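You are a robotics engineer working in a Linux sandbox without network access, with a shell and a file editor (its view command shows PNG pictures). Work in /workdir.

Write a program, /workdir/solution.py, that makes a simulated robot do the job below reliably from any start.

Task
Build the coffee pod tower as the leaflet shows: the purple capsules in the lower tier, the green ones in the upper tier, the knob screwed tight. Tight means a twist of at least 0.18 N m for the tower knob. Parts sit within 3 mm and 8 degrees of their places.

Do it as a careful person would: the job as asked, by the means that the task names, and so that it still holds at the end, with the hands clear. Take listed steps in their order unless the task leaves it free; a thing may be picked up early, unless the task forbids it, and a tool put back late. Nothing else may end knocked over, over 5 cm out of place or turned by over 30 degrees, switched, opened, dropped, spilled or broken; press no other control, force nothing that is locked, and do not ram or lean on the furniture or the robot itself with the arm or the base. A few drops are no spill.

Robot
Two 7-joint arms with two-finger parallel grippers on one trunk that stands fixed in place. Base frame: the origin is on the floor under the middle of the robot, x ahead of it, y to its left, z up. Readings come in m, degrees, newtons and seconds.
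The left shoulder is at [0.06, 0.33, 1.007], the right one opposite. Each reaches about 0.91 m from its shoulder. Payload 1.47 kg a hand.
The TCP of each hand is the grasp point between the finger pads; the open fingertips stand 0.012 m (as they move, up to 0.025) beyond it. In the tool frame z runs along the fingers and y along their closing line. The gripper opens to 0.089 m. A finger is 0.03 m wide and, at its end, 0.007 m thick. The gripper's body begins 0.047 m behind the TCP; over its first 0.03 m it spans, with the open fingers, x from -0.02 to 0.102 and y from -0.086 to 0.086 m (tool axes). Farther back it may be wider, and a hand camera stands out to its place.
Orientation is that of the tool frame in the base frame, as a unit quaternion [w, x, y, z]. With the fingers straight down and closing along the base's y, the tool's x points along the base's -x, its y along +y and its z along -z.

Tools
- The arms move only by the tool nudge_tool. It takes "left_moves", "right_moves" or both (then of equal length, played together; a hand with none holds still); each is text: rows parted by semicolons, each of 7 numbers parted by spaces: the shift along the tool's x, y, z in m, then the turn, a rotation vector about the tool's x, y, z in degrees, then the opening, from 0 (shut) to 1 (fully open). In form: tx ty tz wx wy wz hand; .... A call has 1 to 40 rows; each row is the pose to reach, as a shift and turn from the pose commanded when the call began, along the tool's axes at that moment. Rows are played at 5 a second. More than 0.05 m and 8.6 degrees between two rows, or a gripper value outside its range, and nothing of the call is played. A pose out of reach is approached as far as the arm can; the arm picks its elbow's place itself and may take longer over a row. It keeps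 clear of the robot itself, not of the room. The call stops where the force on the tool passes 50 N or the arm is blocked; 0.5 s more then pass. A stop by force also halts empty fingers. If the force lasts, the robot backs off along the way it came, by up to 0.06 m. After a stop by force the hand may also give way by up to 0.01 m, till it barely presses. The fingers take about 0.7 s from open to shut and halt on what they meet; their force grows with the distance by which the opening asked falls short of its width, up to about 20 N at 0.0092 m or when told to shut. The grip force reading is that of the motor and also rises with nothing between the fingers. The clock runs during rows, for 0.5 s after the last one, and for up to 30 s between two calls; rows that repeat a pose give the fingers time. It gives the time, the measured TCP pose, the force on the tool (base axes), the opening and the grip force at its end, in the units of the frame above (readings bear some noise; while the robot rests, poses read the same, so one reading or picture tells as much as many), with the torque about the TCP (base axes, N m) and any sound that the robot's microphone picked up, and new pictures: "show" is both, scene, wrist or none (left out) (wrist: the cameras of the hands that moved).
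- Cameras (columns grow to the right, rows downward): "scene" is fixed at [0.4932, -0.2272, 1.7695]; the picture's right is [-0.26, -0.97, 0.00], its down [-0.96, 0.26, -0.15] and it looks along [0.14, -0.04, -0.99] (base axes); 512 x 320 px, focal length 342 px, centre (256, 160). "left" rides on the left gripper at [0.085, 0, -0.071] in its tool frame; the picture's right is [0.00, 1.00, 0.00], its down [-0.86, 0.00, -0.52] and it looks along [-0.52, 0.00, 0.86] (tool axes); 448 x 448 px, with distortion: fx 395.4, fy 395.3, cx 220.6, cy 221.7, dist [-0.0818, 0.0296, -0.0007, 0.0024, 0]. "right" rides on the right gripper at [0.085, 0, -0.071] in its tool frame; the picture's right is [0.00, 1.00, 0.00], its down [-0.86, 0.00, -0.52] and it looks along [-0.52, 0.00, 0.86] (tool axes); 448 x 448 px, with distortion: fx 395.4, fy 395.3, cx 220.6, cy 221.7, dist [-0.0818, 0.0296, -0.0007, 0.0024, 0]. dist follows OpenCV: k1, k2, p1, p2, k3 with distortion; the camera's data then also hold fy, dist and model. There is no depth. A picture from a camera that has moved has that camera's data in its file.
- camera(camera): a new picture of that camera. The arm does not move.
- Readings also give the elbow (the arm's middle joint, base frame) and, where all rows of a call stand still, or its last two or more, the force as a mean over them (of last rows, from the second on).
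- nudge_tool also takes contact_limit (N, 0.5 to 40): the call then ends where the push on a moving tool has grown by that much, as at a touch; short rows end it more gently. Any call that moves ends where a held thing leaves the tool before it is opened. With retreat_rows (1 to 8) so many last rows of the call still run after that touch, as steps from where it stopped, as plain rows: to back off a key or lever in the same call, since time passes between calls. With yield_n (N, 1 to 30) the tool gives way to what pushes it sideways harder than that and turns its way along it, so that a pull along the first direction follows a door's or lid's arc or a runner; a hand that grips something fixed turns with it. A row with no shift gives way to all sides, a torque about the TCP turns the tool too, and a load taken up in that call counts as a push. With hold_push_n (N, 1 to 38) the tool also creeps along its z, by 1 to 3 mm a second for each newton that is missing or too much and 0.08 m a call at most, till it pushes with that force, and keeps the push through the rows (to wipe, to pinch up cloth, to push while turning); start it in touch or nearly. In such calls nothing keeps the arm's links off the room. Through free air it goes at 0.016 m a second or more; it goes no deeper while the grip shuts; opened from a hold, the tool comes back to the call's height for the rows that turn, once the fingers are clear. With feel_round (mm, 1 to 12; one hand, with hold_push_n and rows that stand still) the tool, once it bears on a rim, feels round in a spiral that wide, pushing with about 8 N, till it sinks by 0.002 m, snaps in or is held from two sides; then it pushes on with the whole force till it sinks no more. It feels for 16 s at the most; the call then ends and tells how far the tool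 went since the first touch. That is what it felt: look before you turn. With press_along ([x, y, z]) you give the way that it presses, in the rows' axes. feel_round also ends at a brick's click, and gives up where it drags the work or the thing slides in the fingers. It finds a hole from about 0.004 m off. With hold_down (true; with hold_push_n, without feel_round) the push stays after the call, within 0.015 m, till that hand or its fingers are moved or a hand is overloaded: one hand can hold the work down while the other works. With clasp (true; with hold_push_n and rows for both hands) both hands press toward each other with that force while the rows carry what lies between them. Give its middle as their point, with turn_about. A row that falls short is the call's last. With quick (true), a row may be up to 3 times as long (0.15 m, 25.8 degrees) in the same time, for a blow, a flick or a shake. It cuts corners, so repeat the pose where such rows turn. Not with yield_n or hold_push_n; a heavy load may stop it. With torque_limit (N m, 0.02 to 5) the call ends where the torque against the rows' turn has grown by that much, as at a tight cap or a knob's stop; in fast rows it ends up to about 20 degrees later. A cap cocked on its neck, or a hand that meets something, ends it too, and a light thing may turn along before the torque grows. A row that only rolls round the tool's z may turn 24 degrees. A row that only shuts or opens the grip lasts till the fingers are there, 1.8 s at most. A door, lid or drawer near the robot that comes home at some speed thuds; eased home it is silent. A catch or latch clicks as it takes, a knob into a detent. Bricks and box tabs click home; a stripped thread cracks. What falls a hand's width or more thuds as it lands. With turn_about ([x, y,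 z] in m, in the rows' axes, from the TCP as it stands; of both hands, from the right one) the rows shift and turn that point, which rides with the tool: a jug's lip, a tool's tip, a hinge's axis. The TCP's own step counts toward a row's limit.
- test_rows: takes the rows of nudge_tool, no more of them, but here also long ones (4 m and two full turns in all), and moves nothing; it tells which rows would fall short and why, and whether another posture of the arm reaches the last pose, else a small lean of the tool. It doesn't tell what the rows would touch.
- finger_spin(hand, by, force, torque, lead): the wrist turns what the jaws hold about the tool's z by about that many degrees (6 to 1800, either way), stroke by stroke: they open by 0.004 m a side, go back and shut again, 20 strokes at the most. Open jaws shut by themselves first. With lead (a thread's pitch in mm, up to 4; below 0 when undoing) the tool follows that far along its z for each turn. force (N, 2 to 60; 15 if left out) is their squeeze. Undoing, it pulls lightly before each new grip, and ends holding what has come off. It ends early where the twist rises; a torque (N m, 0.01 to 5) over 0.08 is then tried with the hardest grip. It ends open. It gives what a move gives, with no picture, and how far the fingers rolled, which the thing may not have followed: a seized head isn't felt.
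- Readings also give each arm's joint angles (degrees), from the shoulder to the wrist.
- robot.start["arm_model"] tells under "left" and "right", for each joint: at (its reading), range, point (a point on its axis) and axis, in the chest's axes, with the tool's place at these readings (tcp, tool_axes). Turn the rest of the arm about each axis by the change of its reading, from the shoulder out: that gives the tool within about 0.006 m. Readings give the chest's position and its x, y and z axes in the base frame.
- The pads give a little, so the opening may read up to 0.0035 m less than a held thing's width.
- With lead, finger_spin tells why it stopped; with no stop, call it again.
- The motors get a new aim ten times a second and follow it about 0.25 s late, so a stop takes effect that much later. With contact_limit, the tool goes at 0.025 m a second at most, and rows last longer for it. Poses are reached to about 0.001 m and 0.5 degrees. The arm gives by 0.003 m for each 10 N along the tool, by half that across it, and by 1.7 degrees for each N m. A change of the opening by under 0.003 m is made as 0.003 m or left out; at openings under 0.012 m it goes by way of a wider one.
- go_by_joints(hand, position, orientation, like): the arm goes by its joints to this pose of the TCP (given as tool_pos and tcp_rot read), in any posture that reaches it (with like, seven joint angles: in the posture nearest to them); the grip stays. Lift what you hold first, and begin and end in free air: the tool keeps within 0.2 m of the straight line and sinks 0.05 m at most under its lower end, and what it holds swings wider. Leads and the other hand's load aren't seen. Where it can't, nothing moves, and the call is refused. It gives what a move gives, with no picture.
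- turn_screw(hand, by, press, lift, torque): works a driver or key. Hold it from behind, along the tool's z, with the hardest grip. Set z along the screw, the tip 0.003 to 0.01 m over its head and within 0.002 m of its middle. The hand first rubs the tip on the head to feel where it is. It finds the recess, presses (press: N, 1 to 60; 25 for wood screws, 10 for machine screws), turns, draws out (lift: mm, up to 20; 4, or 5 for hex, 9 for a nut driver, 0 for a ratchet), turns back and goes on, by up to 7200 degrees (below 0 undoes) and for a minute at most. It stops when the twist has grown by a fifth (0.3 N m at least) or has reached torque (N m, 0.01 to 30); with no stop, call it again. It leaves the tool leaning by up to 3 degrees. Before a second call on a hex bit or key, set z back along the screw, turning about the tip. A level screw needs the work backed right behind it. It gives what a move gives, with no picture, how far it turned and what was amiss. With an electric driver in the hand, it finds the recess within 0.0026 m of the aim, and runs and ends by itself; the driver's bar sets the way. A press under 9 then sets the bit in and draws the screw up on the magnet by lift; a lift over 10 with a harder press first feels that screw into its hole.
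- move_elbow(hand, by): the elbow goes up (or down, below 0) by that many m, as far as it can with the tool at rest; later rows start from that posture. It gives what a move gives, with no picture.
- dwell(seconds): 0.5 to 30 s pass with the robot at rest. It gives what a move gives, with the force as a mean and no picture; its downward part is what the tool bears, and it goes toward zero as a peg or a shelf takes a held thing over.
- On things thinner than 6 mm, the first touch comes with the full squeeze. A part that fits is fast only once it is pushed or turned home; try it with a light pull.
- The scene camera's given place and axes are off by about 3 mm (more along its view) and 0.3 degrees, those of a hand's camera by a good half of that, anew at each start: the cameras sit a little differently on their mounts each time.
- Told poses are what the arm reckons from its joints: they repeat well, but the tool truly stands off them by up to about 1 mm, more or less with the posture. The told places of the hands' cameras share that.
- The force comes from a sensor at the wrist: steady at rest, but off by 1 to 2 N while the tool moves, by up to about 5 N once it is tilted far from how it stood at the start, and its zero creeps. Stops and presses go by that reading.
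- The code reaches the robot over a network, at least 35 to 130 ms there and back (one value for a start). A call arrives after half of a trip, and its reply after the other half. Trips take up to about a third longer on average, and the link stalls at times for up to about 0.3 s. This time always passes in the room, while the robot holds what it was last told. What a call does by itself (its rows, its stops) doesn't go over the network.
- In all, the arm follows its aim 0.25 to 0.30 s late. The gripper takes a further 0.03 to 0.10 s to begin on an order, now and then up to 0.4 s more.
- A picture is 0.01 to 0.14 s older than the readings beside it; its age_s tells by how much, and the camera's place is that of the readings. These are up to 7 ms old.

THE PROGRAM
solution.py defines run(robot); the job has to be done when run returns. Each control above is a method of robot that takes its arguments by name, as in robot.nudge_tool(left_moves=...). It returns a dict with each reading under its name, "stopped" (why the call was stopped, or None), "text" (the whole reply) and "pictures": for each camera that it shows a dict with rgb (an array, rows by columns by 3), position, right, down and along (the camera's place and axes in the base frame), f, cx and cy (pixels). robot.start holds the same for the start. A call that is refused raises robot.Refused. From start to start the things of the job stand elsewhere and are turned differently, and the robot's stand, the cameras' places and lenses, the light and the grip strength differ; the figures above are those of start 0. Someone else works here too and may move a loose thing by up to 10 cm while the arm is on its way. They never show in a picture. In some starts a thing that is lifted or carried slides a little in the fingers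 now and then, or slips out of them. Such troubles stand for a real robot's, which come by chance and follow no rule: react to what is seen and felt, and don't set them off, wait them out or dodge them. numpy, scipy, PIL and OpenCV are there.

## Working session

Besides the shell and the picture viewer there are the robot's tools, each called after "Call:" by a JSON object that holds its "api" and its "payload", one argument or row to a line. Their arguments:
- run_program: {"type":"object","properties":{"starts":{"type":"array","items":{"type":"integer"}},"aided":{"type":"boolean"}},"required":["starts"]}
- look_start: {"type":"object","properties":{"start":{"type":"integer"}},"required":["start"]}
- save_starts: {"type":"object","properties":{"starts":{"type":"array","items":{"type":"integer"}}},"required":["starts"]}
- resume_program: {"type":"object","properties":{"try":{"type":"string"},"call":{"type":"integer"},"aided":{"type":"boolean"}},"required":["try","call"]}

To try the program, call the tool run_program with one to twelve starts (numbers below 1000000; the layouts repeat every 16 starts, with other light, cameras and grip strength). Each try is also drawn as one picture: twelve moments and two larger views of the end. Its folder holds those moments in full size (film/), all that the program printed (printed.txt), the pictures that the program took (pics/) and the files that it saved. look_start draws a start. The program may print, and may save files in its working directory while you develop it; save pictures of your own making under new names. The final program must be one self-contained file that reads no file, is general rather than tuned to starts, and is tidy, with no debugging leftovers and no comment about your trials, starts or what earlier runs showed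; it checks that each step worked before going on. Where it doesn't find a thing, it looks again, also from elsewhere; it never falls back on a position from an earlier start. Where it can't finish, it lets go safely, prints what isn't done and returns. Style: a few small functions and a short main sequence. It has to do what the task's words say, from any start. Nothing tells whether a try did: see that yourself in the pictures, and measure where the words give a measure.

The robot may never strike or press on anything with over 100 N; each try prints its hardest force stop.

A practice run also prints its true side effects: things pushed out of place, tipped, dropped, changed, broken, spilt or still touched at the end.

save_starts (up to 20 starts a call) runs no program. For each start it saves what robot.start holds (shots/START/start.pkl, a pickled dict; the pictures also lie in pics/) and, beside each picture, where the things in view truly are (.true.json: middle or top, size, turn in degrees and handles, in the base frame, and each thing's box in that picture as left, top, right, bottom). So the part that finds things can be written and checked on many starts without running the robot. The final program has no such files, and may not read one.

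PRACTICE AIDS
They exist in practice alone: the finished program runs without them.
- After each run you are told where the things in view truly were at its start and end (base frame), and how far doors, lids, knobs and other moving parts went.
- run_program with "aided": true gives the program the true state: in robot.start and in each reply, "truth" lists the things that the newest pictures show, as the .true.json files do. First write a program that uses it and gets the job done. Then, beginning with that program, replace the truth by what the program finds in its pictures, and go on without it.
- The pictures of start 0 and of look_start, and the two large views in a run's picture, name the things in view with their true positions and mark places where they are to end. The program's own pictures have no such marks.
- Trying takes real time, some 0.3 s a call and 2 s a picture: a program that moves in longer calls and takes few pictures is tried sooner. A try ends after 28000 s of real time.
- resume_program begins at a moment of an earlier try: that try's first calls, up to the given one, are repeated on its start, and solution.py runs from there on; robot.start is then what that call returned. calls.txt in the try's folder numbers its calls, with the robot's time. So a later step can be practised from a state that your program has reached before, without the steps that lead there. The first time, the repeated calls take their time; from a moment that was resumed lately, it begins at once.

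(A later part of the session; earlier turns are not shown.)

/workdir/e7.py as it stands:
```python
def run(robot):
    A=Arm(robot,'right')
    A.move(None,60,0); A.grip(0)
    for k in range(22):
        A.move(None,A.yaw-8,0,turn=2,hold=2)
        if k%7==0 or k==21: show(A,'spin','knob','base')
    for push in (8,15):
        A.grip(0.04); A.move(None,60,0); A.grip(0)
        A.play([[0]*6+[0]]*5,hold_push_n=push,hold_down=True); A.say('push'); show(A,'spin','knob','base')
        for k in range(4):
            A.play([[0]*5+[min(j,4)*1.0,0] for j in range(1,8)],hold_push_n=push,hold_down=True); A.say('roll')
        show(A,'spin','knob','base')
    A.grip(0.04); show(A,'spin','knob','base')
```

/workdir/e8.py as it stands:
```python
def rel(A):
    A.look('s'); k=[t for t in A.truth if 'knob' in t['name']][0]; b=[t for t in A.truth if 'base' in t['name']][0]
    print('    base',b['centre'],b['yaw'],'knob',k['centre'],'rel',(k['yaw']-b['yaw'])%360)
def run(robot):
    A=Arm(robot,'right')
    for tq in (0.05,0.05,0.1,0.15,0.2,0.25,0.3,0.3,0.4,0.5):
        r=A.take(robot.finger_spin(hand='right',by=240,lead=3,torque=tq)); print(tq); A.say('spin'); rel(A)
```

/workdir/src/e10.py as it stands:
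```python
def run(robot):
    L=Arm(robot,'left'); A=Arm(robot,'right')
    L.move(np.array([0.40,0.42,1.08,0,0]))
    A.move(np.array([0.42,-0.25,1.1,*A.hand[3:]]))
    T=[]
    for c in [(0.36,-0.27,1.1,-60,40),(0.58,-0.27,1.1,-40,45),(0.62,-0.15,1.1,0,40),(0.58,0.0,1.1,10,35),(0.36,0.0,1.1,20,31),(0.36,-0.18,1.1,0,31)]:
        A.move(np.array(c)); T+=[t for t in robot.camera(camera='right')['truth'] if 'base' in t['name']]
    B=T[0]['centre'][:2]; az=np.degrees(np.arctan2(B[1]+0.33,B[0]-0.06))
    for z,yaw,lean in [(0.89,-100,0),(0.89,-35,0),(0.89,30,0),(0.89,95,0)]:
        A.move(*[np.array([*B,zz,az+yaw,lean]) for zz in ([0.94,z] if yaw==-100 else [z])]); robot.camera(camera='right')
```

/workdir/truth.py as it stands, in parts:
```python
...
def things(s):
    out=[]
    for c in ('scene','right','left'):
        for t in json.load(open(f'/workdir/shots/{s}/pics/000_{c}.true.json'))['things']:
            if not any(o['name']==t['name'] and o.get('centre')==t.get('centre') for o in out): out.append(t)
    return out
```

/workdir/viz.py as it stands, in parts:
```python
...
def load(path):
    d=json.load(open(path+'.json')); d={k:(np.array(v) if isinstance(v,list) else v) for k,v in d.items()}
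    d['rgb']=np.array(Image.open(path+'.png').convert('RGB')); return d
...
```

```bash
cd /workdir && cat dev.py fake.py truth.py e10.py; ls runs; ls runs/012_start0 | head -30
```

```text
import pickle,glob,os,numpy as np,cv2
from PIL import Image
np.set_printoptions(precision=4,suppress=True,linewidth=200)
def calls(run):
    run=glob.glob(f'/workdir/runs/{run}*')[0] if not os.path.isdir(run) else run
    C=pickle.load(open(run+'/calls.pkl','rb'))
    files={c:sorted(glob.glob(f'{run}/pics/*_{c}.png')) for c in ('left','right','scene')}
    for i,(n,k,r) in enumerate(C):
        for cam,p in r['pictures'].items():
            p['rgb']=np.array(Image.open(files[cam].pop(0)).convert('RGB'))
    return C
def shots(run): return [r for n,k,r in calls(run) if n=='camera']
def truth(replies):
    out=[]
    for r in replies:
        for t in r.get('truth',[]):
            if not any(o['name']==t['name'] and o['centre']==t['centre'] for o in out): out.append(t)
    return out
def sheet(ims,name,cols):
    h=max(i.shape[0] for i in ims); w=max(i.shape[1] for i in ims)
    W=np.zeros((h*((len(ims)+cols-1)//cols),w*cols,3),np.uint8)
    for k,i in enumerate(ims):
        if i.ndim==2: i=np.dstack([i]*3)
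        W[k//cols*h:k//cols*h+i.shape[0],k%cols*w:k%cols*w+i.shape[1]]=i
    Image.fromarray(W).save('/workdir/v/'+name)
def load_src(*names):
    G={}; exec(compile(''.join(open(f).read() for f in sorted(glob.glob('/workdir/src/[a-y]_*.py')) if not names or os.path.basename(f)[0] in names),'src','exec'),G); return G
RUNS=['011_start2','011_start4']+[f'012_start{s}' for s in (0,5,6,7,9,13,15)]
import types
def view(G,r,arm=None,cam='right',w=None):
    rob=types.SimpleNamespace(start={**START,**r},camera=lambda camera:r)
    A=G['Arm'](rob,cam)
    if w: A.width=w
    v=G['View'](A)
    if arm is not None: v.arm=arm
    return v
START=pickle.load(open('/workdir/shots/0/start.pkl','rb'))
def views(G,S):
    V=[view(G,r) for r in S]
    for v in V: v.arm=V[0].arm
    return V
NAMES={'base':'BASE','tier':'TIER','purple':'PURPLE','green':'GREEN','spacer':'SPACER','knob':'KNOB','tower leaflet':'LEAFLET','feeder':'FEEDER'}
def overlay(G,v,things,size=400,pad=12,gamma=1):
    P,N,St=G['outline'](v,[s for t in things for s in t.solids]); uv=v.project(P)
    allp=v.project(np.vstack([c for t in things for _,c in t.solids])).clip(0,448)
    m=(allp.min(0)+allp.max(0))/2; h=(allp.max(0)-allp.min(0)).max()/2+pad; S=size/2/h
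    im=cv2.warpAffine((255*(v.rgb.clip(0,255)/255)**gamma).astype(np.uint8),np.array([[S,0,(h-m[0])*S],[0,S,(h-m[1])*S]]),(size,size),flags=cv2.INTER_CUBIC)
    if len(P):
        off,w=G['find_edges'](v,uv,N,St,3)
        for p,o,ww in zip((uv-m+h)*S,off,w): cv2.circle(im,tuple(np.round(p*16).astype(int)),20,(0,255,0) if abs(o)<1.2 and ww>0.5 else (255,0,0),-1,cv2.LINE_AA,4)
    return im
def calibrated(G,run):
    S=shots(run); V=views(G,S); T=truth(S); Thing,fit,BASE,frame,UP=(G[k] for k in('Thing','fit','BASE','frame','UP'))
    b=Thing(BASE,G['candidates'](V[:6],BASE,1)[0][1]); ms=(0.002,0.002,0.002,0.2,0.2,0.2)
    b=fit(V,[b],(0.01,0.01,0,0,0,0),mount_spread=ms)[0]
    b=max([fit(V[6:],[Thing(BASE,b.pose@frame(turn=UP*a))],(0.001,0.001,0,0,0,10),reaches=(3,3,2,2))[0] for a in range(0,90,15)],key=lambda t:t.support)
    return V,T,fit(V,[b],(0.01,0.01,0,0,0,5),reaches=(3,3,2,2),mount_spread=ms)[0]
# kinematic stand-in for the robot, for offline checks of the motion code
import pickle,numpy as np
from scipy.spatial.transform import Rotation
class Fake:
    def __init__(s,G,start):
        s.G=G; s.start=pickle.load(open(f'/workdir/shots/{start}/start.pkl','rb')); s.rep=dict(s.start); s.rep['stopped']=None
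        s.arms={k:G['Arm'](s,k) for k in('left','right')}; s.hist={'left':[],'right':[]}; s.calls=[]
    def put(s,side,q,w=None):
        A=s.arms[side]; T=A.links(q)[0]; x,y,z,ww=Rotation.from_matrix(T[:3,:3]).as_quat()
        s.rep=dict(s.rep); s.rep.update({side+'_tool_pos':T[:3,3],side+'_tcp_rot':[ww,x,y,z],side+'_joint angles':q})
        if w is not None: s.rep[side+'_width']=w
        A.read(s.rep); return s.rep
    def nudge_tool(s,**k):
        side='left' if 'left_moves' in k else 'right'; A=s.arms[side]; G=s.G
        rows=np.array([r.split() for r in k[side+'_moves'].split(';')],float); T=A.tool@G['frame'](rows[:,:3],rows[:,3:6])
        H=np.c_[T[:,:3,3],G['heading'](T[:,:3,1])+90,np.degrees(np.arctan2(T[:,2,0],-T[:,2,2]))]
        Q=A.predict(A.joints,np.repeat(H,2,0)); s.hist[side]+=list(Q); s.calls.append(('nudge',len(rows)))
        return s.put(side,Q[-1],rows[-1,6]*0.089)
    def move_elbow(s,hand,by):
        A=s.arms[hand]; Q=A.predict(A.joints,[A.hand]*12,True); s.hist[hand]+=list(Q); s.calls.append(('elbow',by)); return s.put(hand,Q[-1])
import json,glob,pickle
import numpy as np
def things(s):
    out=[]
    for c in ('scene','right','left'):
        for t in json.load(open(f'/workdir/shots/{s}/pics/000_{c}.true.json'))['things']:
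            if not any(o['name']==t['name'] and o.get('centre')==t.get('centre') for o in out): out.append(t)
    return out
002_start0
003_start2
004_start2
005_start2
006_start2
007_start2
008_start2
009_start2
010_start0
010_start1
010_start2
010_start3
010_start4
010_start5
010_start6
010_start7
011_start2
011_start4
012_start0
012_start13
012_start15
012_start5
012_start6
012_start7
012_start9
calls.pkl
calls.txt
film
film.png
log.txt
pics
printed.txt
solution.pycat: e10.py: No such file or directory
```

```bash
cd /workdir && cat src/e10.py; cat viz.py mont.py; cat runs/012_start0/log.txt | cut -c1-220 | head -50; cat shots/0/pics/000_scene.true.json | head -c 3000
```

```text
def run(robot):
    L=Arm(robot,'left'); A=Arm(robot,'right')
    L.move(np.array([0.40,0.42,1.08,0,0]))
    A.move(np.array([0.42,-0.25,1.1,*A.hand[3:]]))
    T=[]
    for c in [(0.36,-0.27,1.1,-60,40),(0.58,-0.27,1.1,-40,45),(0.62,-0.15,1.1,0,40),(0.58,0.0,1.1,10,35),(0.36,0.0,1.1,20,31),(0.36,-0.18,1.1,0,31)]:
        A.move(np.array(c)); T+=[t for t in robot.camera(camera='right')['truth'] if 'base' in t['name']]
    B=T[0]['centre'][:2]; az=np.degrees(np.arctan2(B[1]+0.33,B[0]-0.06))
    for z,yaw,lean in [(0.89,-100,0),(0.89,-35,0),(0.89,30,0),(0.89,95,0)]:
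        A.move(*[np.array([*B,zz,az+yaw,lean]) for zz in ([0.94,z] if yaw==-100 else [z])]); robot.camera(camera='right')
import numpy as np, cv2, pickle, json
from PIL import Image
def load(path):
    d=json.load(open(path+'.json')); d={k:(np.array(v) if isinstance(v,list) else v) for k,v in d.items()}
    d['rgb']=np.array(Image.open(path+'.png').convert('RGB')); return d
def project(pic,P):
    P=np.asarray(P,float)-pic['position']; z=P@pic['along']; x=P@pic['right']/z; y=P@pic['down']/z
    k1,k2,p1,p2,k3=pic.get('dist',np.zeros(5)); r=x*x+y*y; g=1+r*(k1+r*(k2+r*k3))
    return np.stack([pic['cx']+pic['f']*(x*g+2*p1*x*y+p2*(r+2*x*x)),pic['cy']+pic.get('fy',pic['f'])*(y*g+2*p2*x*y+p1*(r+2*y*y))],-1)
def rays(pic,uv):
    K=np.array([[pic['f'],0,pic['cx']],[0,pic.get('fy',pic['f']),pic['cy']],[0,0,1]])
    n=cv2.undistortPoints(np.asarray(uv,float).reshape(-1,1,2),K,np.asarray(pic.get('dist',np.zeros(5)),float)).reshape(-1,2)
    return n[:,:1]*pic['right']+n[:,1:]*pic['down']+pic['along']
def back(pic,uv,z):
    d=rays(pic,uv); return pic['position']+d*((z-pic['position'][2])/d[:,2:])
def circ(c,r,z,n=48):
    a=np.linspace(0,2*np.pi,n+1); return np.stack([c[0]+r*np.cos(a),c[1]+r*np.sin(a),a*0+z],1)
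def sq(c,h,z,yaw):
    a=np.radians(yaw+45+90*np.arange(5)); return np.stack([c[0]+h*2**.5*np.cos(a),c[1]+h*2**.5*np.sin(a),a*0+z],1)
def draw(pic,curves,box=None,S=4,gamma=1,out=900):
    im=pic['rgb']; im=(255*(im/255.)**gamma).astype(np.uint8)
    if box is None:
        a=np.concatenate([project(pic,c) for c in curves]); m=(a.min(0)+a.max(0))/2; h=(a.max(0)-a.min(0)).max()/2+10; box=(m[0]-h,m[1]-h,2*h)
    S=out/box[2]; M=np.array([[S,0,-box[0]*S],[0,S,-box[1]*S]])
    im=cv2.warpAffine(im,M,(out,out),flags=cv2.INTER_CUBIC)
    for c in curves:
        uv=(project(pic,c)-box[:2])*S
        cv2.polylines(im,[np.round(uv*16).astype(np.int32)],False,(255,0,0),1,cv2.LINE_AA,4)
    return im
def save(ims,name,cols=2):
    while len(ims)%cols: ims=ims+[ims[0]*0]
    Image.fromarray(np.vstack([np.hstack(ims[i:i+cols]) for i in range(0,len(ims),cols)])).save(name)
def ortho(pic,x0,x1,y0,y1,z,res):
    X,Y=np.meshgrid(np.arange(x1,x0,-res),np.arange(y1,y0,-res),indexing='ij')
    uv=project(pic,np.stack([X,Y,X*0+z],-1)).astype(np.float32)
    return cv2.remap(pic['rgb'],uv[...,0],uv[...,1],cv2.INTER_CUBIC)
import sys
from PIL import Image
out,cols,sc=sys.argv[1],int(sys.argv[2]),float(sys.argv[3]); fs=sys.argv[4:]
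ims=[Image.open(f).convert('RGB') for f in fs]
w=int(max(i.width for i in ims)*sc); h=int(max(i.height for i in ims)*sc)
W=Image.new('RGB',(w*cols,h*((len(ims)+cols-1)//cols)))
import os
for k,i in enumerate(ims):
    if os.environ.get('FLIP'): i=i.rotate(180)
    W.paste(i.resize((int(i.width*sc),int(i.height*sc)),Image.LANCZOS),((k%cols)*w,(k//cols)*h))
W.save(out)
#1 nudge 21 t 4.8 [0.4051, 0.3827, 1.0793] [-3, -25, -5, 123, -2, 82, -22] ey 0.331 F 0.1 w 0.0888 
#2 nudge 3 t 6.0 [0.4007, 0.4204, 1.0801] [-7, -24, -6, 122, -3, 83, -12] ey 0.326 F -0.1 w 0.0888 
#3 move_ right -0.032 t 7.4 [0.4645, -0.4451, 1.0526] [-95, -32, 62, 113, 28, 84, 140] ey -0.199 F -0.1 w 0.0888 
#4 nudge 4 t 8.8 [0.4343, -0.3145, 1.0847] [-78, -46, 53, 115, 35, 96, 148] ey -0.1359 F -0.5 w 0.0888 
#5 move_ right 0.036 t 10.1 [0.4347, -0.3148, 1.0842] [-64, -35, 48, 116, 25, 89, 158] ey -0.187 F -0.2 w 0.0888 
#6 nudge 3 t 11.3 [0.4202, -0.2498, 1.0998] [-60, -40, 49, 114, 29, 94, 164] ey -0.1709 F -0.2 w 0.0888 
#7 nudge 17 t 15.4 [0.3601, -0.2699, 1.1004] [-16, -51, 38, 137, -10, 75, 75] ey -0.2441 F 0.0 w 0.0888 
#8 camera right
#9 nudge 5 t 17.2 [0.5437, -0.2695, 1.0997] [-32, -23, 46, 124, -27, 50, 72] ey -0.257 F 0.2 w 0.0888 
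#10 move_ right -0.029 t 18.5 [0.5432, -0.2695, 1.0995] [-51, -36, 59, 125, -6, 46, 57] ey -0.1859 F 0.0 w 0.0888 
#11 nudge 2 t 19.5 [0.5804, -0.2697, 1.1007] [-58, -30, 65, 121, -10, 42, 57] ey -0.196 F 0.1 w 0.0888 
#12 camera right
#13 nudge 4 t 21.2 [0.6067, -0.1902, 1.0993] [-48, -17, 62, 120, -10, 32, 38] ey -0.252 F 0.0 w 0.0888 
#14 move_ right -0.032 t 22.5 [0.6067, -0.1899, 1.0997] [-62, -32, 72, 119, 18, 34, 18] ey -0.1842 F 0.2 w 0.0888 
#15 nudge 3 t 23.7 [0.6199, -0.15, 1.1004] [-62, -22, 76, 116, 16, 31, 9] ey -0.222 F 0.1 w 0.0888 
#16 camera right
#17 move_ right -0.024 t 25.0 [0.6198, -0.1498, 1.1006] [-68, -32, 77, 115, 34, 36, -3] ey -0.176 F 0.0 w 0.0888 
#18 nudge 5 t 26.6 [0.5802, 0.0001, 1.0996] [-69, -35, 88, 102, 34, 46, 3] ey -0.1559 F 0.2 w 0.0888 
#19 camera right
#20 nudge 7 t 28.7 [0.3601, 0.0, 1.1013] [-18, -52, 52, 128, 38, 59, 0] ey -0.226 F 0.0 w 0.0888 
#21 camera right
#22 move_ right 0.045 t 30.0 [0.3603, 0.0005, 1.1012] [-4, -40, 45, 130, 21, 52, 12] ey -0.283 F 0.0 w 0.0888 
#23 nudge 6 t 31.8 [0.3588, -0.1802, 1.0999] [-5, -59, 27, 145, 17, 60, 12] ey -0.2862 F 0.0 w 0.0888 
#24 camera right
#25 nudge 6 t 34.5 [0.5254, -0.2272, 1.0267] [-50, -16, 63, 118, 0, 61, 57] ey -0.256 F 0.0 w 0.0888 
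#26 move_ right -0.033 t 35.8 [0.5255, -0.2268, 1.0272] [-66, -32, 72, 117, 20, 64, 43] ey -0.1811 F -0.2 w 0.0888 
#27 nudge 10 t 39.2 [0.7208, -0.2823, 0.8896] [-144, -58, 119, 65, 49, 81, 78] ey -0.2119 F 0.0 w 0.0888 
#28 camera right
#29 move_ right 0.016 t 40.3 [0.7209, -0.2827, 0.8895] [-148, -53, 130, 66, 39, 77, 82] ey -0.2291 F -0.2 w 0.0888 
#30 nudge 10 t 43.0 [0.72, -0.2816, 0.8906] [-152, -49, 140, 67, 30, 74, 21] ey -0.245 F 0.0 w 0.0888 
#31 camera right
#32 nudge 10 t 45.6 [0.7197, -0.2827, 0.8899] [-154, -49, 143, 67, 29, 73, -44] ey -0.25 F 0.0 w 0.0888 
#33 camera right
#34 move_ right -0.011 t 46.8 [0.7198, -0.2823, 0.8897] [-151, -51, 136, 66, 34, 75, -46] ey -0.2391 F -0.2 w 0.0888 
#35 nudge 10 t 49.4 [0.7202, -0.2822, 0.89] [-154, -48, 144, 66, 28, 74, -108] ey -0.2511 F 0.0 w 0.0888 
#36 camera right
real time 73.79798030853271
{"time_s": 0.0, "things": [{"name": "pod tower base", "centre": [0.72, -0.282, 0.799], "size": [0.116, 0.116, 0.117], "yaw": -94.0, "tilt": 0, "foot_top_z": [0.74, 0.857], "box": [235, 116, 273, 154]}, {"name": "pod tier", "centre": [0.796, -0.11, 0.755], "size": [0.121, 0.121, 0.03], "yaw": 0.0, "tilt": 0, "foot_top_z": [0.74, 0.77], "box": [171, 103, 216, 148]}, {"name": "purple coffee capsule", "centre": [0.491, -0.078, 0.762], "size": [0.05, 0.05, 0.045], "yaw": 42.0, "tilt": 0, "foot_top_z": [0.74, 0.785], "box": [196, 218, 214, 236]}, {"name": "purple coffee capsule", "centre": [0.623, -0.043, 0.762], "size": [0.05, 0.05, 0.045], "yaw": -92.0, "tilt": 0, "foot_top_z": [0.74, 0.785], "box": [174, 176, 192, 194]}, {"name": "purple coffee capsule", "centre": [0.535, -0.287, 0.762], "size": [0.05, 0.05, 0.045], "yaw": -79.0, "tilt": 0, "foot_top_z": [0.74, 0.785], "box": [263, 184, 281, 202]}, {"name": "purple coffee capsule",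 "centre": [0.512, -0.507, 0.762], "size": [0.05, 0.05, 0.045], "yaw": 110.0, "tilt": 0, "foot_top_z": [0.74, 0.785], "box": [338, 173, 357, 190]}, {"name": "pod tier", "centre": [0.79, -0.462, 0.755], "size": [0.121, 0.121, 0.03], "yaw": -99.0, "tilt": 0, "foot_top_z": [0.74, 0.77], "box": [284, 78, 326, 120]}, {"name": "green coffee capsule", "centre": [0.482, -0.431, 0.762], "size": [0.05, 0.05, 0.045], "yaw": -173.0, "tilt": 0, "foot_top_z": [0.74, 0.785], "box": [317, 189, 334, 207]}, {"name": "green coffee capsule", "centre": [0.46, -0.185, 0.762], "size": [0.05, 0.05, 0.045], "yaw": -18.0, "tilt": 0, "foot_top_z": [0.74, 0.785], "box": [236, 219, 253, 237]}, {"name": "green coffee capsule", "centre": [0.641, -0.459, 0.762], "size": [0.05, 0.05, 0.045], "yaw": 140.0, "tilt": 0, "foot_top_z": [0.74, 0.785], "box": [311, 135, 328, 152]}, {"name": "green coffee capsule", "centre": [0.593, -0.129, 0.762], "size": [0.05, 0.05, 0.045], "yaw": 164.0, "tilt": 0, "foot_top_z": [0.74, 0.785], "box": [205, 179, 223, 196]}, {"name": "spacer sleeve", "centre": [0.607, -0.211, 0.756], "size": [0.022, 0.022, 0.032], "yaw": -52.0, "tilt": 0, "foot_top_z": [0.74, 0.772], "box": [237, 172, 245, 181]}, {"name": "tower knob", "centre": [0.6, -0.358, 0.755], "size": [0.03, 0.03, 0.043], "yaw": 150.0, "tilt": 90, "foot_top_z": [0.74, 0.77], "box": [285, 158, 295, 174]}, {"name": "label", "centre": [0.66, 0.065, 0.815], "size": [0.095, 0.095, 0.0], "yaw": -90.0, "tilt": 0, "foot_top_z": [0.814, 0.816], "box": [119, 161, 160, 202]}, {"name": "label feeder", "centre": [0.696, 0.065, 0.777], "size": [0.12, 0.118, 0.075], "yaw": -90.0, "tilt": 0, "foot_top_z": [0.74, 0.815], "box": [112, 144, 168, 193]}, {"name": "mailer right inner wall", "centre": [0.603, 0.182, 0.741], "handles": [[0.603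, 0.156, 0.741]], "moves": "turns", "axis": [-1.0, 0.0, 0.0], "pivot": [0.603, 0.216, 0.741], "now": 0.0, "shut_open": [90.0, 0.0], "box": [98, 189, 128, 236]}]}
```

View /workdir/runs/012_start0/film.png

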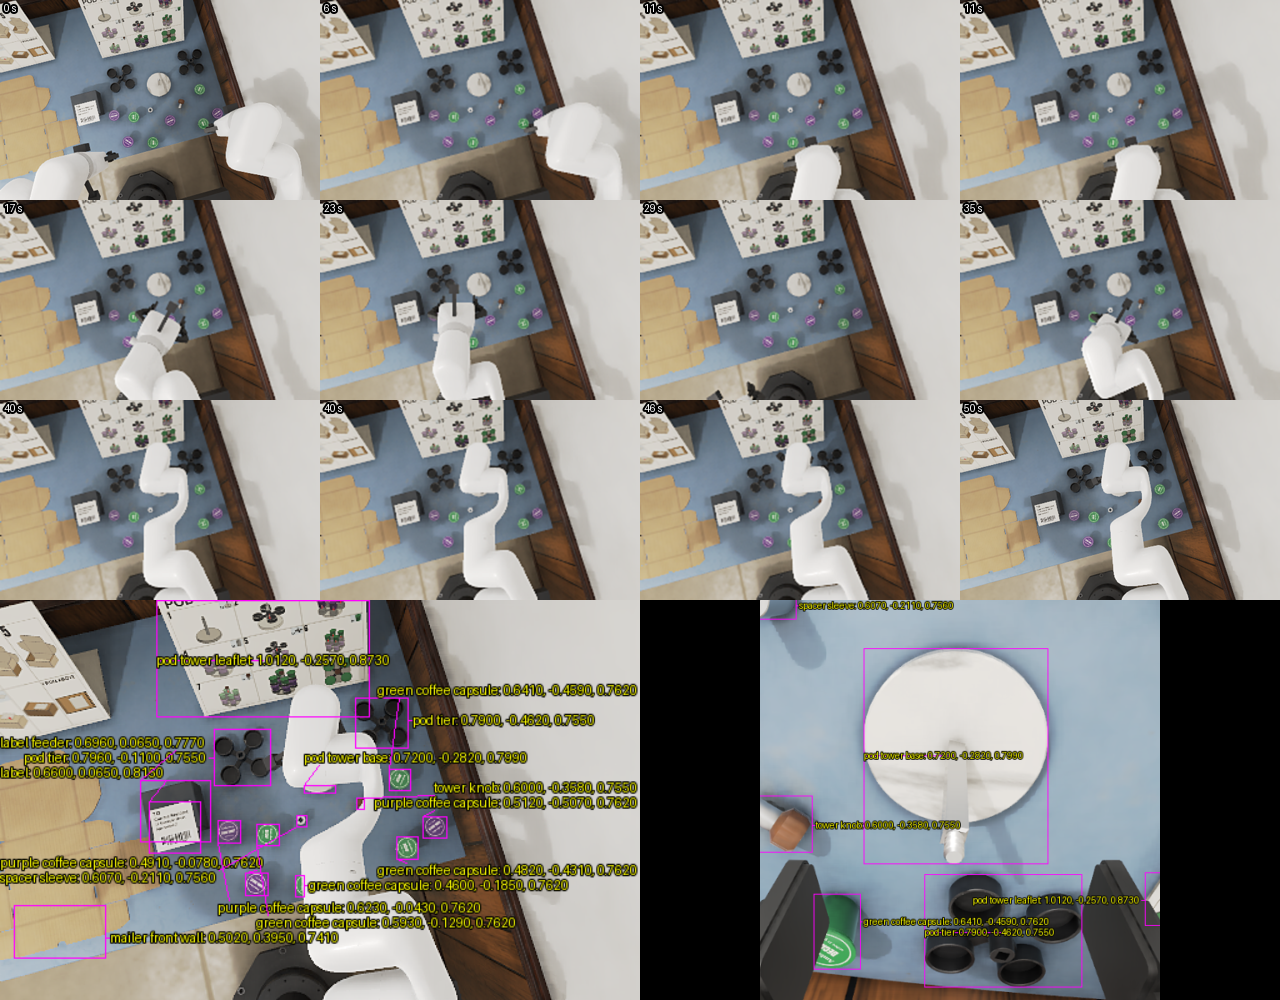

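```bash
cd /workdir && python3 mont.py v/all.png 4 0.75 $(for s in $(seq 0 15); do echo shots/$s/pics/000_scene.png; done); python3 -c "
from truth import *
for s in range(16):
    T=things(s); import collections
    print(s, dict(collections.Counter(t['name'].split()[0]+t['name'].split()[-1][:2] for t in T if not t['name'].startswith('mailer'))))
"
```

```text
0 {'podba': 1, 'podti': 2, 'purpleca': 4, 'greenca': 4, 'spacersl': 1, 'towerkn': 1, 'labella': 1, 'labelfe': 1}
1 {'podba': 1, 'podti': 2, 'purpleca': 4, 'greenca': 4, 'spacersl': 1, 'towerkn': 1, 'labella': 1, 'labelfe': 1}
2 {'podba': 1, 'podti': 2, 'purpleca': 4, 'greenca': 4, 'spacersl': 1, 'towerkn': 1, 'labella': 1, 'labelfe': 1}
3 {'podba': 1, 'podti': 2, 'purpleca': 4, 'greenca': 4, 'spacersl': 1, 'towerkn': 1, 'labella': 1, 'labelfe': 1}
4 {'podba': 1, 'podti': 2, 'purpleca': 4, 'greenca': 4, 'spacersl': 1, 'towerkn': 1, 'labella': 1, 'labelfe': 1}
5 {'podba': 1, 'podti': 2, 'purpleca': 4, 'greenca': 4, 'spacersl': 1, 'towerkn': 1, 'labella': 1, 'labelfe': 1}
6 {'podba': 1, 'podti': 2, 'purpleca': 4, 'greenca': 4, 'spacersl': 1, 'towerkn': 1, 'labella': 1, 'labelfe': 1}
7 {'podba': 1, 'podti': 2, 'purpleca': 4, 'greenca': 4, 'spacersl': 1, 'towerkn': 1, 'labella': 1, 'labelfe': 1}
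8 {'podba': 1, 'podti': 2, 'purpleca': 4, 'greenca': 4, 'spacersl': 1, 'towerkn': 1, 'labella': 1, 'labelfe': 1}
9 {'podba': 1, 'podti': 2, 'purpleca': 4, 'greenca': 4, 'spacersl': 1, 'towerkn': 1, 'labella': 1, 'labelfe': 1}
10 {'podba': 1, 'podti': 2, 'purpleca': 4, 'greenca': 4, 'spacersl': 1, 'towerkn': 1, 'labella': 1}
11 {'podba': 1, 'podti': 2, 'purpleca': 4, 'greenca': 4, 'spacersl': 1, 'towerkn': 1, 'labella': 1, 'labelfe': 1}
12 {'podba': 1, 'podti': 2, 'purpleca': 4, 'greenca': 4, 'spacersl': 1, 'towerkn': 1, 'labella': 1, 'labelfe': 1}
13 {'podba': 1, 'podti': 2, 'purpleca': 4, 'greenca': 4, 'spacersl': 1, 'towerkn': 1, 'labella': 1, 'labelfe': 1}
14 {'podba': 1, 'podti': 2, 'purpleca': 4, 'greenca': 4, 'spacersl': 1, 'towerkn': 1, 'labella': 1, 'labelfe': 1}
15 {'podba': 1, 'podti': 2, 'purpleca': 4, 'greenca': 4, 'spacersl': 1, 'towerkn': 1, 'labella': 1, 'labelfe': 1}
```

View /workdir/v/all.png

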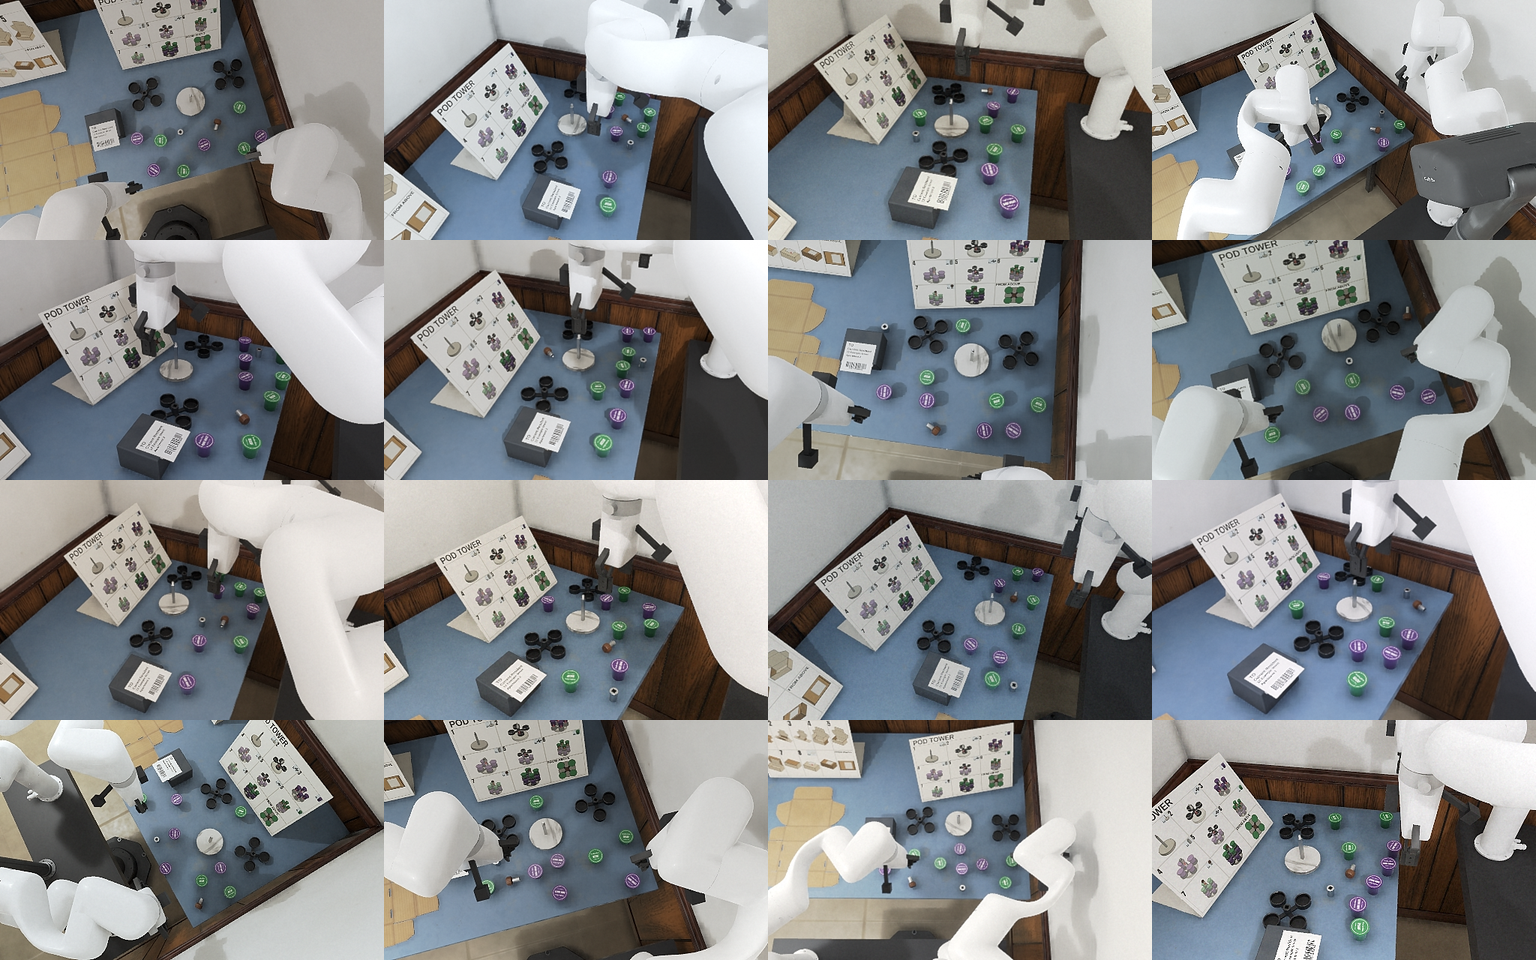

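```bash
cd /workdir && python3 -c "
import pickle,numpy as np
S=pickle.load(open('shots/0/start.pkl','rb'))
for s in ('left','right'): print({k:np.round(v,3).tolist() for k,v in S['arm_model'][s].items() if k in('range','point','tcp')})
"; grep -l finger_spin e*.py; grep -h -B3 -A6 finger_spin e8.py e7.py | cut -c1-200 | head -60; for r in 007 008 009; do echo == $r; cut -c1-330 runs/${r}_start2/printed.txt | tail -14; done
```

```text
{'range': [[-175.0, 175.0], [-116.0, 118.0], [-175.0, 175.0], [-3.0, 181.0], [-175.0, 175.0], [-95.0, 178.0], [-175.0, 175.0]], 'point': [[0.06, 0.33, 0.0], [0.06, 0.33, 0.0], [0.104, 0.304, 0.288], [0.142, 0.269, 0.28], [0.406, 0.039, 0.312], [0.406, 0.039, 0.312], [0.463, -0.011, 0.215]], 'tcp': [0.463, -0.011, 0.065]}
{'range': [[-175.0, 175.0], [-116.0, 118.0], [-175.0, 175.0], [-3.0, 181.0], [-175.0, 175.0], [-95.0, 178.0], [-175.0, 175.0]], 'point': [[0.06, -0.33, 0.0], [0.06, -0.33, 0.0], [0.026, -0.255, 0.281], [0.074, -0.274, 0.292], [0.396, -0.412, 0.293], [0.396, -0.412, 0.293], [0.464, -0.445, 0.196]], 'tcp': [0.464, -0.445, 0.046]}
e6.py
e8.py
def run(robot):
    A=Arm(robot,'right')
    for tq in (0.05,0.05,0.1,0.15,0.2,0.25,0.3,0.3,0.4,0.5):
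        r=A.take(robot.finger_spin(hand='right',by=240,lead=3,torque=tq)); print(tq); A.say('spin'); rel(A)
== 007
chest axes: [[1.0, 0.0, 0.0], [0.0, 1.0, 0.0], [0.0, 0.0, 1.0]]
fingers rolled: 720.0
strokes: 6 dict_keys(['stopped', 'text', 't', 'left_tool_pos', 'left_tcp_rot', 'left_wrist_force', 'left_mean force', 'left_ft_torque', 'left_width', 'left_gripper_force', 'left_joint angles', 'left_elbow', 'right_tool_pos', 'right_tcp_rot', 'right_wrist_force', 'right_mean force', 'right_ft_torque', 'right_width', 'right_grippe
   truth [('pod tower base', [0.553, -0.21, 0.798], 91.0, 0), ('pod tier', [0.553, -0.21, 0.769], 91.0, 0), ('pod tier', [0.553, -0.21, 0.831], -179.0, 0), ('tower knob', [0.553, -0.21, 0.873], -28.0, 0)]
spin r p [ 0.5532 -0.2108  0.9022] err None yl -0.5 0.1 q [  6  11   8 115   0  54  14] el [0.165, -0.3122, 1.2851] F [ 0.   0.3 -0.1] T [-0.02 -0.01  0.  ] w 0.0444 0.1 t 432.1  ['fingers rolled: 720.0', 'strokes: 6']
   truth [('pod tower base', [0.553, -0.21, 0.798], 91.0, 0), ('pod tier', [0.553, -0.21, 0.769], 90.0, 0), ('pod tier', [0.553, -0.21, 0.831], -179.0, 0), ('tower knob', [0.553, -0.21, 0.87], -30.0, 0)]
spin r p [ 0.5533 -0.2102  0.9003] err None yl -0.5 -0.1 q [  7  11   6 115   0  54  14] el [0.1659, -0.311, 1.284] F [ 0.1  0.1 -0.2] T [0.   0.01 0.  ] w 0.0444 0.1 t 483.1  ['fingers rolled: 720.0', 'strokes: 6']
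   truth [('pod tower base', [0.553, -0.21, 0.798], 90.0, 0), ('pod tier', [0.553, -0.21, 0.769], 90.0, 0), ('pod tier', [0.553, -0.21, 0.831], -180.0, 0), ('tower knob', [0.553, -0.21, 0.868], -33.0, 0)]
spin r p [ 0.5524 -0.2123  0.899 ] err None yl 18.9 0.1 q [  6  11   8 115   0  54  -5] el [0.167, -0.3119, 1.284] F [ 0.   0.  -0.2] T [0.01 0.01 0.  ] w 0.0444 0.1 t 509.2 the twist at the wrist rose to the torque asked for ['fingers rolled: 154.0', 'strokes: 4', 'stopped: the twist at the wrist rose to the torque asked for']
   truth [('pod tower base', [0.553, -0.212, 0.798], 39.0, 0), ('pod tier', [0.554, -0.212, 0.769], 39.0, 0), ('pod tier', [0.554, -0.212, 0.831], 129.0, 0), ('tower knob', [0.553, -0.212, 0.867], 125.0, 0)]
spin r p [ 0.5525 -0.2122  0.8988] err None yl 6.8 0.0 q [  7  11   6 115  -1  54   7] el [0.1661, -0.311, 1.2839] F [ 0.   0.1 -0.3] T [ 0.01 -0.01  0.  ] w 0.0447 0.0 t 521.2 the twist at the wrist rose to the torque asked for ['fingers rolled: 1.0', 'strokes: 2', 'stopped: the twist at the wrist rose to the torque asked for']
   truth [('pod tower base', [0.553, -0.212, 0.798], 32.0, 0), ('pod tier', [0.554, -0.212, 0.769], 32.0, 0), ('pod tier', [0.554, -0.212, 0.831], 122.0, 0), ('tower knob', [0.553, -0.212, 0.867], 117.0, 0)]
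spin r p [ 0.5524 -0.2121  0.8988] err None yl -6.0 -0.0 q [  8  11   5 115  -1  54  20] el [0.166, -0.3099, 1.2851] F [-0.1  0.2 -0.4] T [-0.02 -0.02  0.  ] w 0.0444 0.0 t 534.0 the twist at the wrist rose to the torque asked for ['fingers rolled: 12.0', 'strokes: 2', 'stopped: the twist at the wrist rose to the torque asked fo
   truth [('pod tower base', [0.553, -0.212, 0.798], 32.0, 0), ('pod tier', [0.553, -0.212, 0.769], 32.0, 0), ('pod tier', [0.554, -0.212, 0.831], 122.0, 0), ('tower knob', [0.553, -0.212, 0.867], 118.0, 0)]
== 008
roll r p [ 0.5539 -0.2101  0.8994] err None yl 44.0 0.4 q [  4  11  10 115  -2  54 -29] el [0.1669, -0.313, 1.284] F [-3.   0.8  7.2] T [-0.01  0.06  0.09] w 0.0296 28.1 t 552.3  
   truth [('pod tower base', [0.553, -0.211, 0.798], 47.0, 0), ('tower knob', [0.553, -0.211, 0.867], 143.0, 0)]
grip 0.0400 r p [ 0.5532 -0.2114  0.8934] err None yl 43.9 0.0 q [  4  12  10 115  -2  53 -29] el [0.17, -0.313, 1.283] F [ 0.2 -0.1 -0.3] T [ 0.01  0.02 -0.01] w 0.0391 0.1 t 553.4  
move r p [ 0.5528 -0.2112  0.8935] err [-0.4  0.2  0.1] yl 59.7 0.4 q [  3  12  11 116  -3  53 -44] el [0.169, -0.3141, 1.2839] F [ 0.   0.  -0.1] T [0.01 0.01 0.01] w 0.0391 0.0 t 554.9  
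grip 0.0000 r p [ 0.5527 -0.2111  0.8935] err None yl 59.6 0.4 q [  3  12  11 116  -3  53 -44] el [0.169, -0.3141, 1.2839] F [-0.2  0.   0.1] T [ 0.03  0.03 -0.04] w 0.0296 27.7 t 555.9  
push r p [ 0.553  -0.2109  0.893 ] err None yl 59.7 0.6 q [  3  12  11 116  -3  52 -44] el [0.169, -0.3141, 1.2839] F [-8.2 -2.3 15.3] T [0.03 0.23 0.06] w 0.0296 28.1 t 557.6  
   truth [('pod tower base', [0.553, -0.211, 0.799], 47.0, 0), ('tower knob', [0.553, -0.211, 0.867], 143.0, 0)]
roll r p [ 0.5534 -0.2102  0.8923] err None yl 56.0 0.4 q [  3  12  11 116  -3  52 -40] el [0.17, -0.3141, 1.2831] F [-6.3 -0.6 14.5] T [-0.03  0.16  0.11] w 0.0296 27.9 t 559.9  
roll r p [ 0.5537 -0.2097  0.8906] err None yl 52.2 0.4 q [  4  12  10 116  -3  52 -36] el [0.1711, -0.3129, 1.2831] F [-6.8 -1.2 15.7] T [-0.01  0.14  0.04] w 0.0296 28.0 t 561.9  
roll r p [ 0.5543 -0.2094  0.889 ] err None yl 47.9 0.4 q [  4  12  10 116  -3  52 -32] el [0.1718, -0.313, 1.282] F [-5.1 -0.5 15.2] T [-0.01  0.11  0.04] w 0.0296 27.7 t 564.0  
roll r p [ 0.5547 -0.2094  0.8875] err None yl 44.0 0.4 q [  4  12  10 116  -3  52 -28] el [0.1719, -0.3119, 1.2822] F [-4.3  0.1 14.7] T [0.02 0.1  0.  ] w 0.0296 28.2 t 566.0  
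   truth [('pod tower base', [0.553, -0.211, 0.798], 47.0, 0), ('tower knob', [0.553, -0.211, 0.867], 141.0, 0)]
grip 0.0400 r p [ 0.5533 -0.2108  0.8784] err None yl 44.0 -0.0 q [  4  13  10 116  -3  51 -28] el [0.176, -0.3122, 1.2809] F [ 0.1  0.  -0.4] T [-0.01  0.01  0.  ] w 0.04 0.0 t 567.2  
   truth [('pod tower base', [0.553, -0.211, 0.798], 47.0, 0), ('tower knob', [0.553, -0.211, 0.867], 141.0, 0)]
== 009
spin r p [ 0.5524 -0.2106  0.9003] err None yl -83.2 -1.8 q [ 14  11  -1 115   2  54  95] el [0.1632, -0.3051, 1.285] F [ 0.   0.1 -0.2] T [0.   0.01 0.  ] w 0.0444 0.0 t 558.6 the twist at the wrist rose to the torque asked for ['fingers rolled: 1.0', 'strokes: 2', 'stopped: the twist at the wrist rose to the torque asked for']
    base [0.553, -0.209, 0.798] 85.0 knob [0.553, -0.209, 0.867] rel 91.0
0.3
spin r p [ 0.5501 -0.2132  0.8993] err None yl -143.4 -1.2 q [ 19  10  -6 116   3  53 154] el [0.1602, -0.302, 1.2861] F [ 0.2  0.1 -0.5] T [0.   0.04 0.01] w 0.0444 0.1 t 578.3  ['fingers rolled: 240.0', 'strokes: 2']
    base [0.551, -0.212, 0.798] -98.0 knob [0.551, -0.212, 0.867] rel 85.0
0.3
spin r p [ 0.55   -0.213   0.8992] err None yl 18.8 0.3 q [  6  10   7 116   0  54  -6] el [0.1631, -0.312, 1.286] F [ 0.1  0.2 -0.4] T [-0.01  0.01  0.01] w 0.0444 0.1 t 615.9 the twist at the wrist rose to the torque asked for ['fingers rolled: 180.0', 'strokes: 4', 'stopped: the twist at the wrist rose to the torque asked for
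    base [0.549, -0.213, 0.798] 85.0 knob [0.549, -0.213, 0.867] rel 83.0
0.4
spin r p [ 0.5489 -0.214   0.8995] err None yl -41.1 -0.9 q [ 11  10   2 116   1  54  53] el [0.1609, -0.3082, 1.2859] F [-0.1  0.  -0.5] T [0.02 0.   0.01] w 0.0444 0.0 t 635.4  ['fingers rolled: 240.0', 'strokes: 3']
    base [0.551, -0.215, 0.798] -131.0 knob [0.551, -0.215, 0.867] rel 83.0
0.5
spin r p [ 0.5519 -0.2142  0.8989] err None yl -101.3 -1.3 q [ 16  10  -3 116   2  53 113] el [0.162, -0.3039, 1.2851] F [-0.4  0.  -0.3] T [ 0.02 -0.05  0.01] w 0.0444 0.0 t 663.2  ['fingers rolled: 240.0', 'strokes: 5']
    base [0.553, -0.212, 0.798] -27.0 knob [0.553, -0.212, 0.867] rel 82.0
```

```bash
cd /workdir && cut -c1-300 runs/009_start2/printed.txt | head -22; cat e6.py | cut -c1-200 | tail -25; cat runs/009_start2/calls.txt | tail -5 | cut -c1-200
```

```text
0.05
spin r p [ 0.5534 -0.2105  0.8999] err None yl -64.2 -1.7 q [ 12  11   1 115   2  54  76] el [0.165, -0.3071, 1.2849] F [ 0.   0.2 -0.2] T [-0.02 -0.01  0.  ] w 0.0444 0.1 t 500.4 the twist at the wrist rose to the torque asked for ['fingers rolled: 101.0', 'strokes: 3', 'stopped: the twist at the w
    base [0.553, -0.209, 0.798] 90.0 knob [0.553, -0.209, 0.867] rel 113.0
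0.05
spin r p [ 0.5534 -0.2106  0.9   ] err None yl -64.5 -1.7 q [ 12  11   1 115   2  54  76] el [0.165, -0.3062, 1.2851] F [ 0.   0.2 -0.3] T [-0.03 -0.01  0.  ] w 0.0444 0.1 t 512.0 the twist at the wrist rose to the torque asked for ['fingers rolled: 1.0', 'strokes: 2', 'stopped: the twist at the wri
    base [0.553, -0.209, 0.798] 90.0 knob [0.553, -0.209, 0.867] rel 112.0
0.1
spin r p [ 0.5532 -0.2104  0.9001] err None yl -69.4 -1.7 q [ 13  11   0 115   2  54  81] el [0.1641, -0.3059, 1.2849] F [ 0.  -0.1 -0.1] T [0.03 0.   0.  ] w 0.0444 0.1 t 523.3 the twist at the wrist rose to the torque asked for ['fingers rolled: 1.0', 'strokes: 2', 'stopped: the twist at the wrist
    base [0.553, -0.209, 0.798] 90.0 knob [0.553, -0.209, 0.867] rel 106.0
0.15
spin r p [ 0.5531 -0.2112  0.9   ] err None yl -77.7 -1.7 q [ 14  11  -1 115   2  53  89] el [0.1641, -0.3059, 1.2849] F [ 0.   0.1 -0.2] T [ 0.    0.   -0.01] w 0.0444 0.0 t 535.3 the twist at the wrist rose to the torque asked for ['fingers rolled: 1.0', 'strokes: 2', 'stopped: the twist at the wr
    base [0.553, -0.209, 0.798] 89.0 knob [0.553, -0.209, 0.867] rel 95.0
0.2
spin r p [ 0.5527 -0.2106  0.9003] err None yl -81.0 -1.7 q [ 14  11  -1 115   2  53  93] el [0.1632, -0.3051, 1.285] F [ 0.   0.2 -0.4] T [-0.03  0.01  0.  ] w 0.0444 0.1 t 546.9 the twist at the wrist rose to the torque asked for ['fingers rolled: 1.0', 'strokes: 2', 'stopped: the twist at the wri
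    base [0.553, -0.209, 0.798] 87.0 knob [0.553, -0.209, 0.867] rel 91.0
0.25
spin r p [ 0.5524 -0.2106  0.9003] err None yl -83.2 -1.8 q [ 14  11  -1 115   2  54  95] el [0.1632, -0.3051, 1.285] F [ 0.   0.1 -0.2] T [0.   0.01 0.  ] w 0.0444 0.0 t 558.6 the twist at the wrist rose to the torque asked for ['fingers rolled: 1.0', 'strokes: 2', 'stopped: the twist at the wrist 
    base [0.553, -0.209, 0.798] 85.0 knob [0.553, -0.209, 0.867] rel 91.0
0.3
spin r p [ 0.5501 -0.2132  0.8993] err None yl -143.4 -1.2 q [ 19  10  -6 116   3  53 154] el [0.1602, -0.302, 1.2861] F [ 0.2  0.1 -0.5] T [0.   0.04 0.01] w 0.0444 0.1 t 578.3  ['fingers rolled: 240.0', 'strokes: 2']
    base [0.551, -0.212, 0.798] -98.0 knob [0.551, -0.212, 0.867] rel 85.0
0.3
def run(robot):
    A=Arm(robot,'right')
    for k in range(6):
        r=A.take(robot.finger_spin(hand='right',by=720,lead=1.25,torque=0.25)); A.say('spin'); 
        if k==0: print(r['text'],r.keys())
        show(A,'spin','knob','base','tier')
244 616.0 s camera
245 635.4 s finger_spin
246 635.5 s camera
247 663.2 s finger_spin
248 663.3 s camera
```

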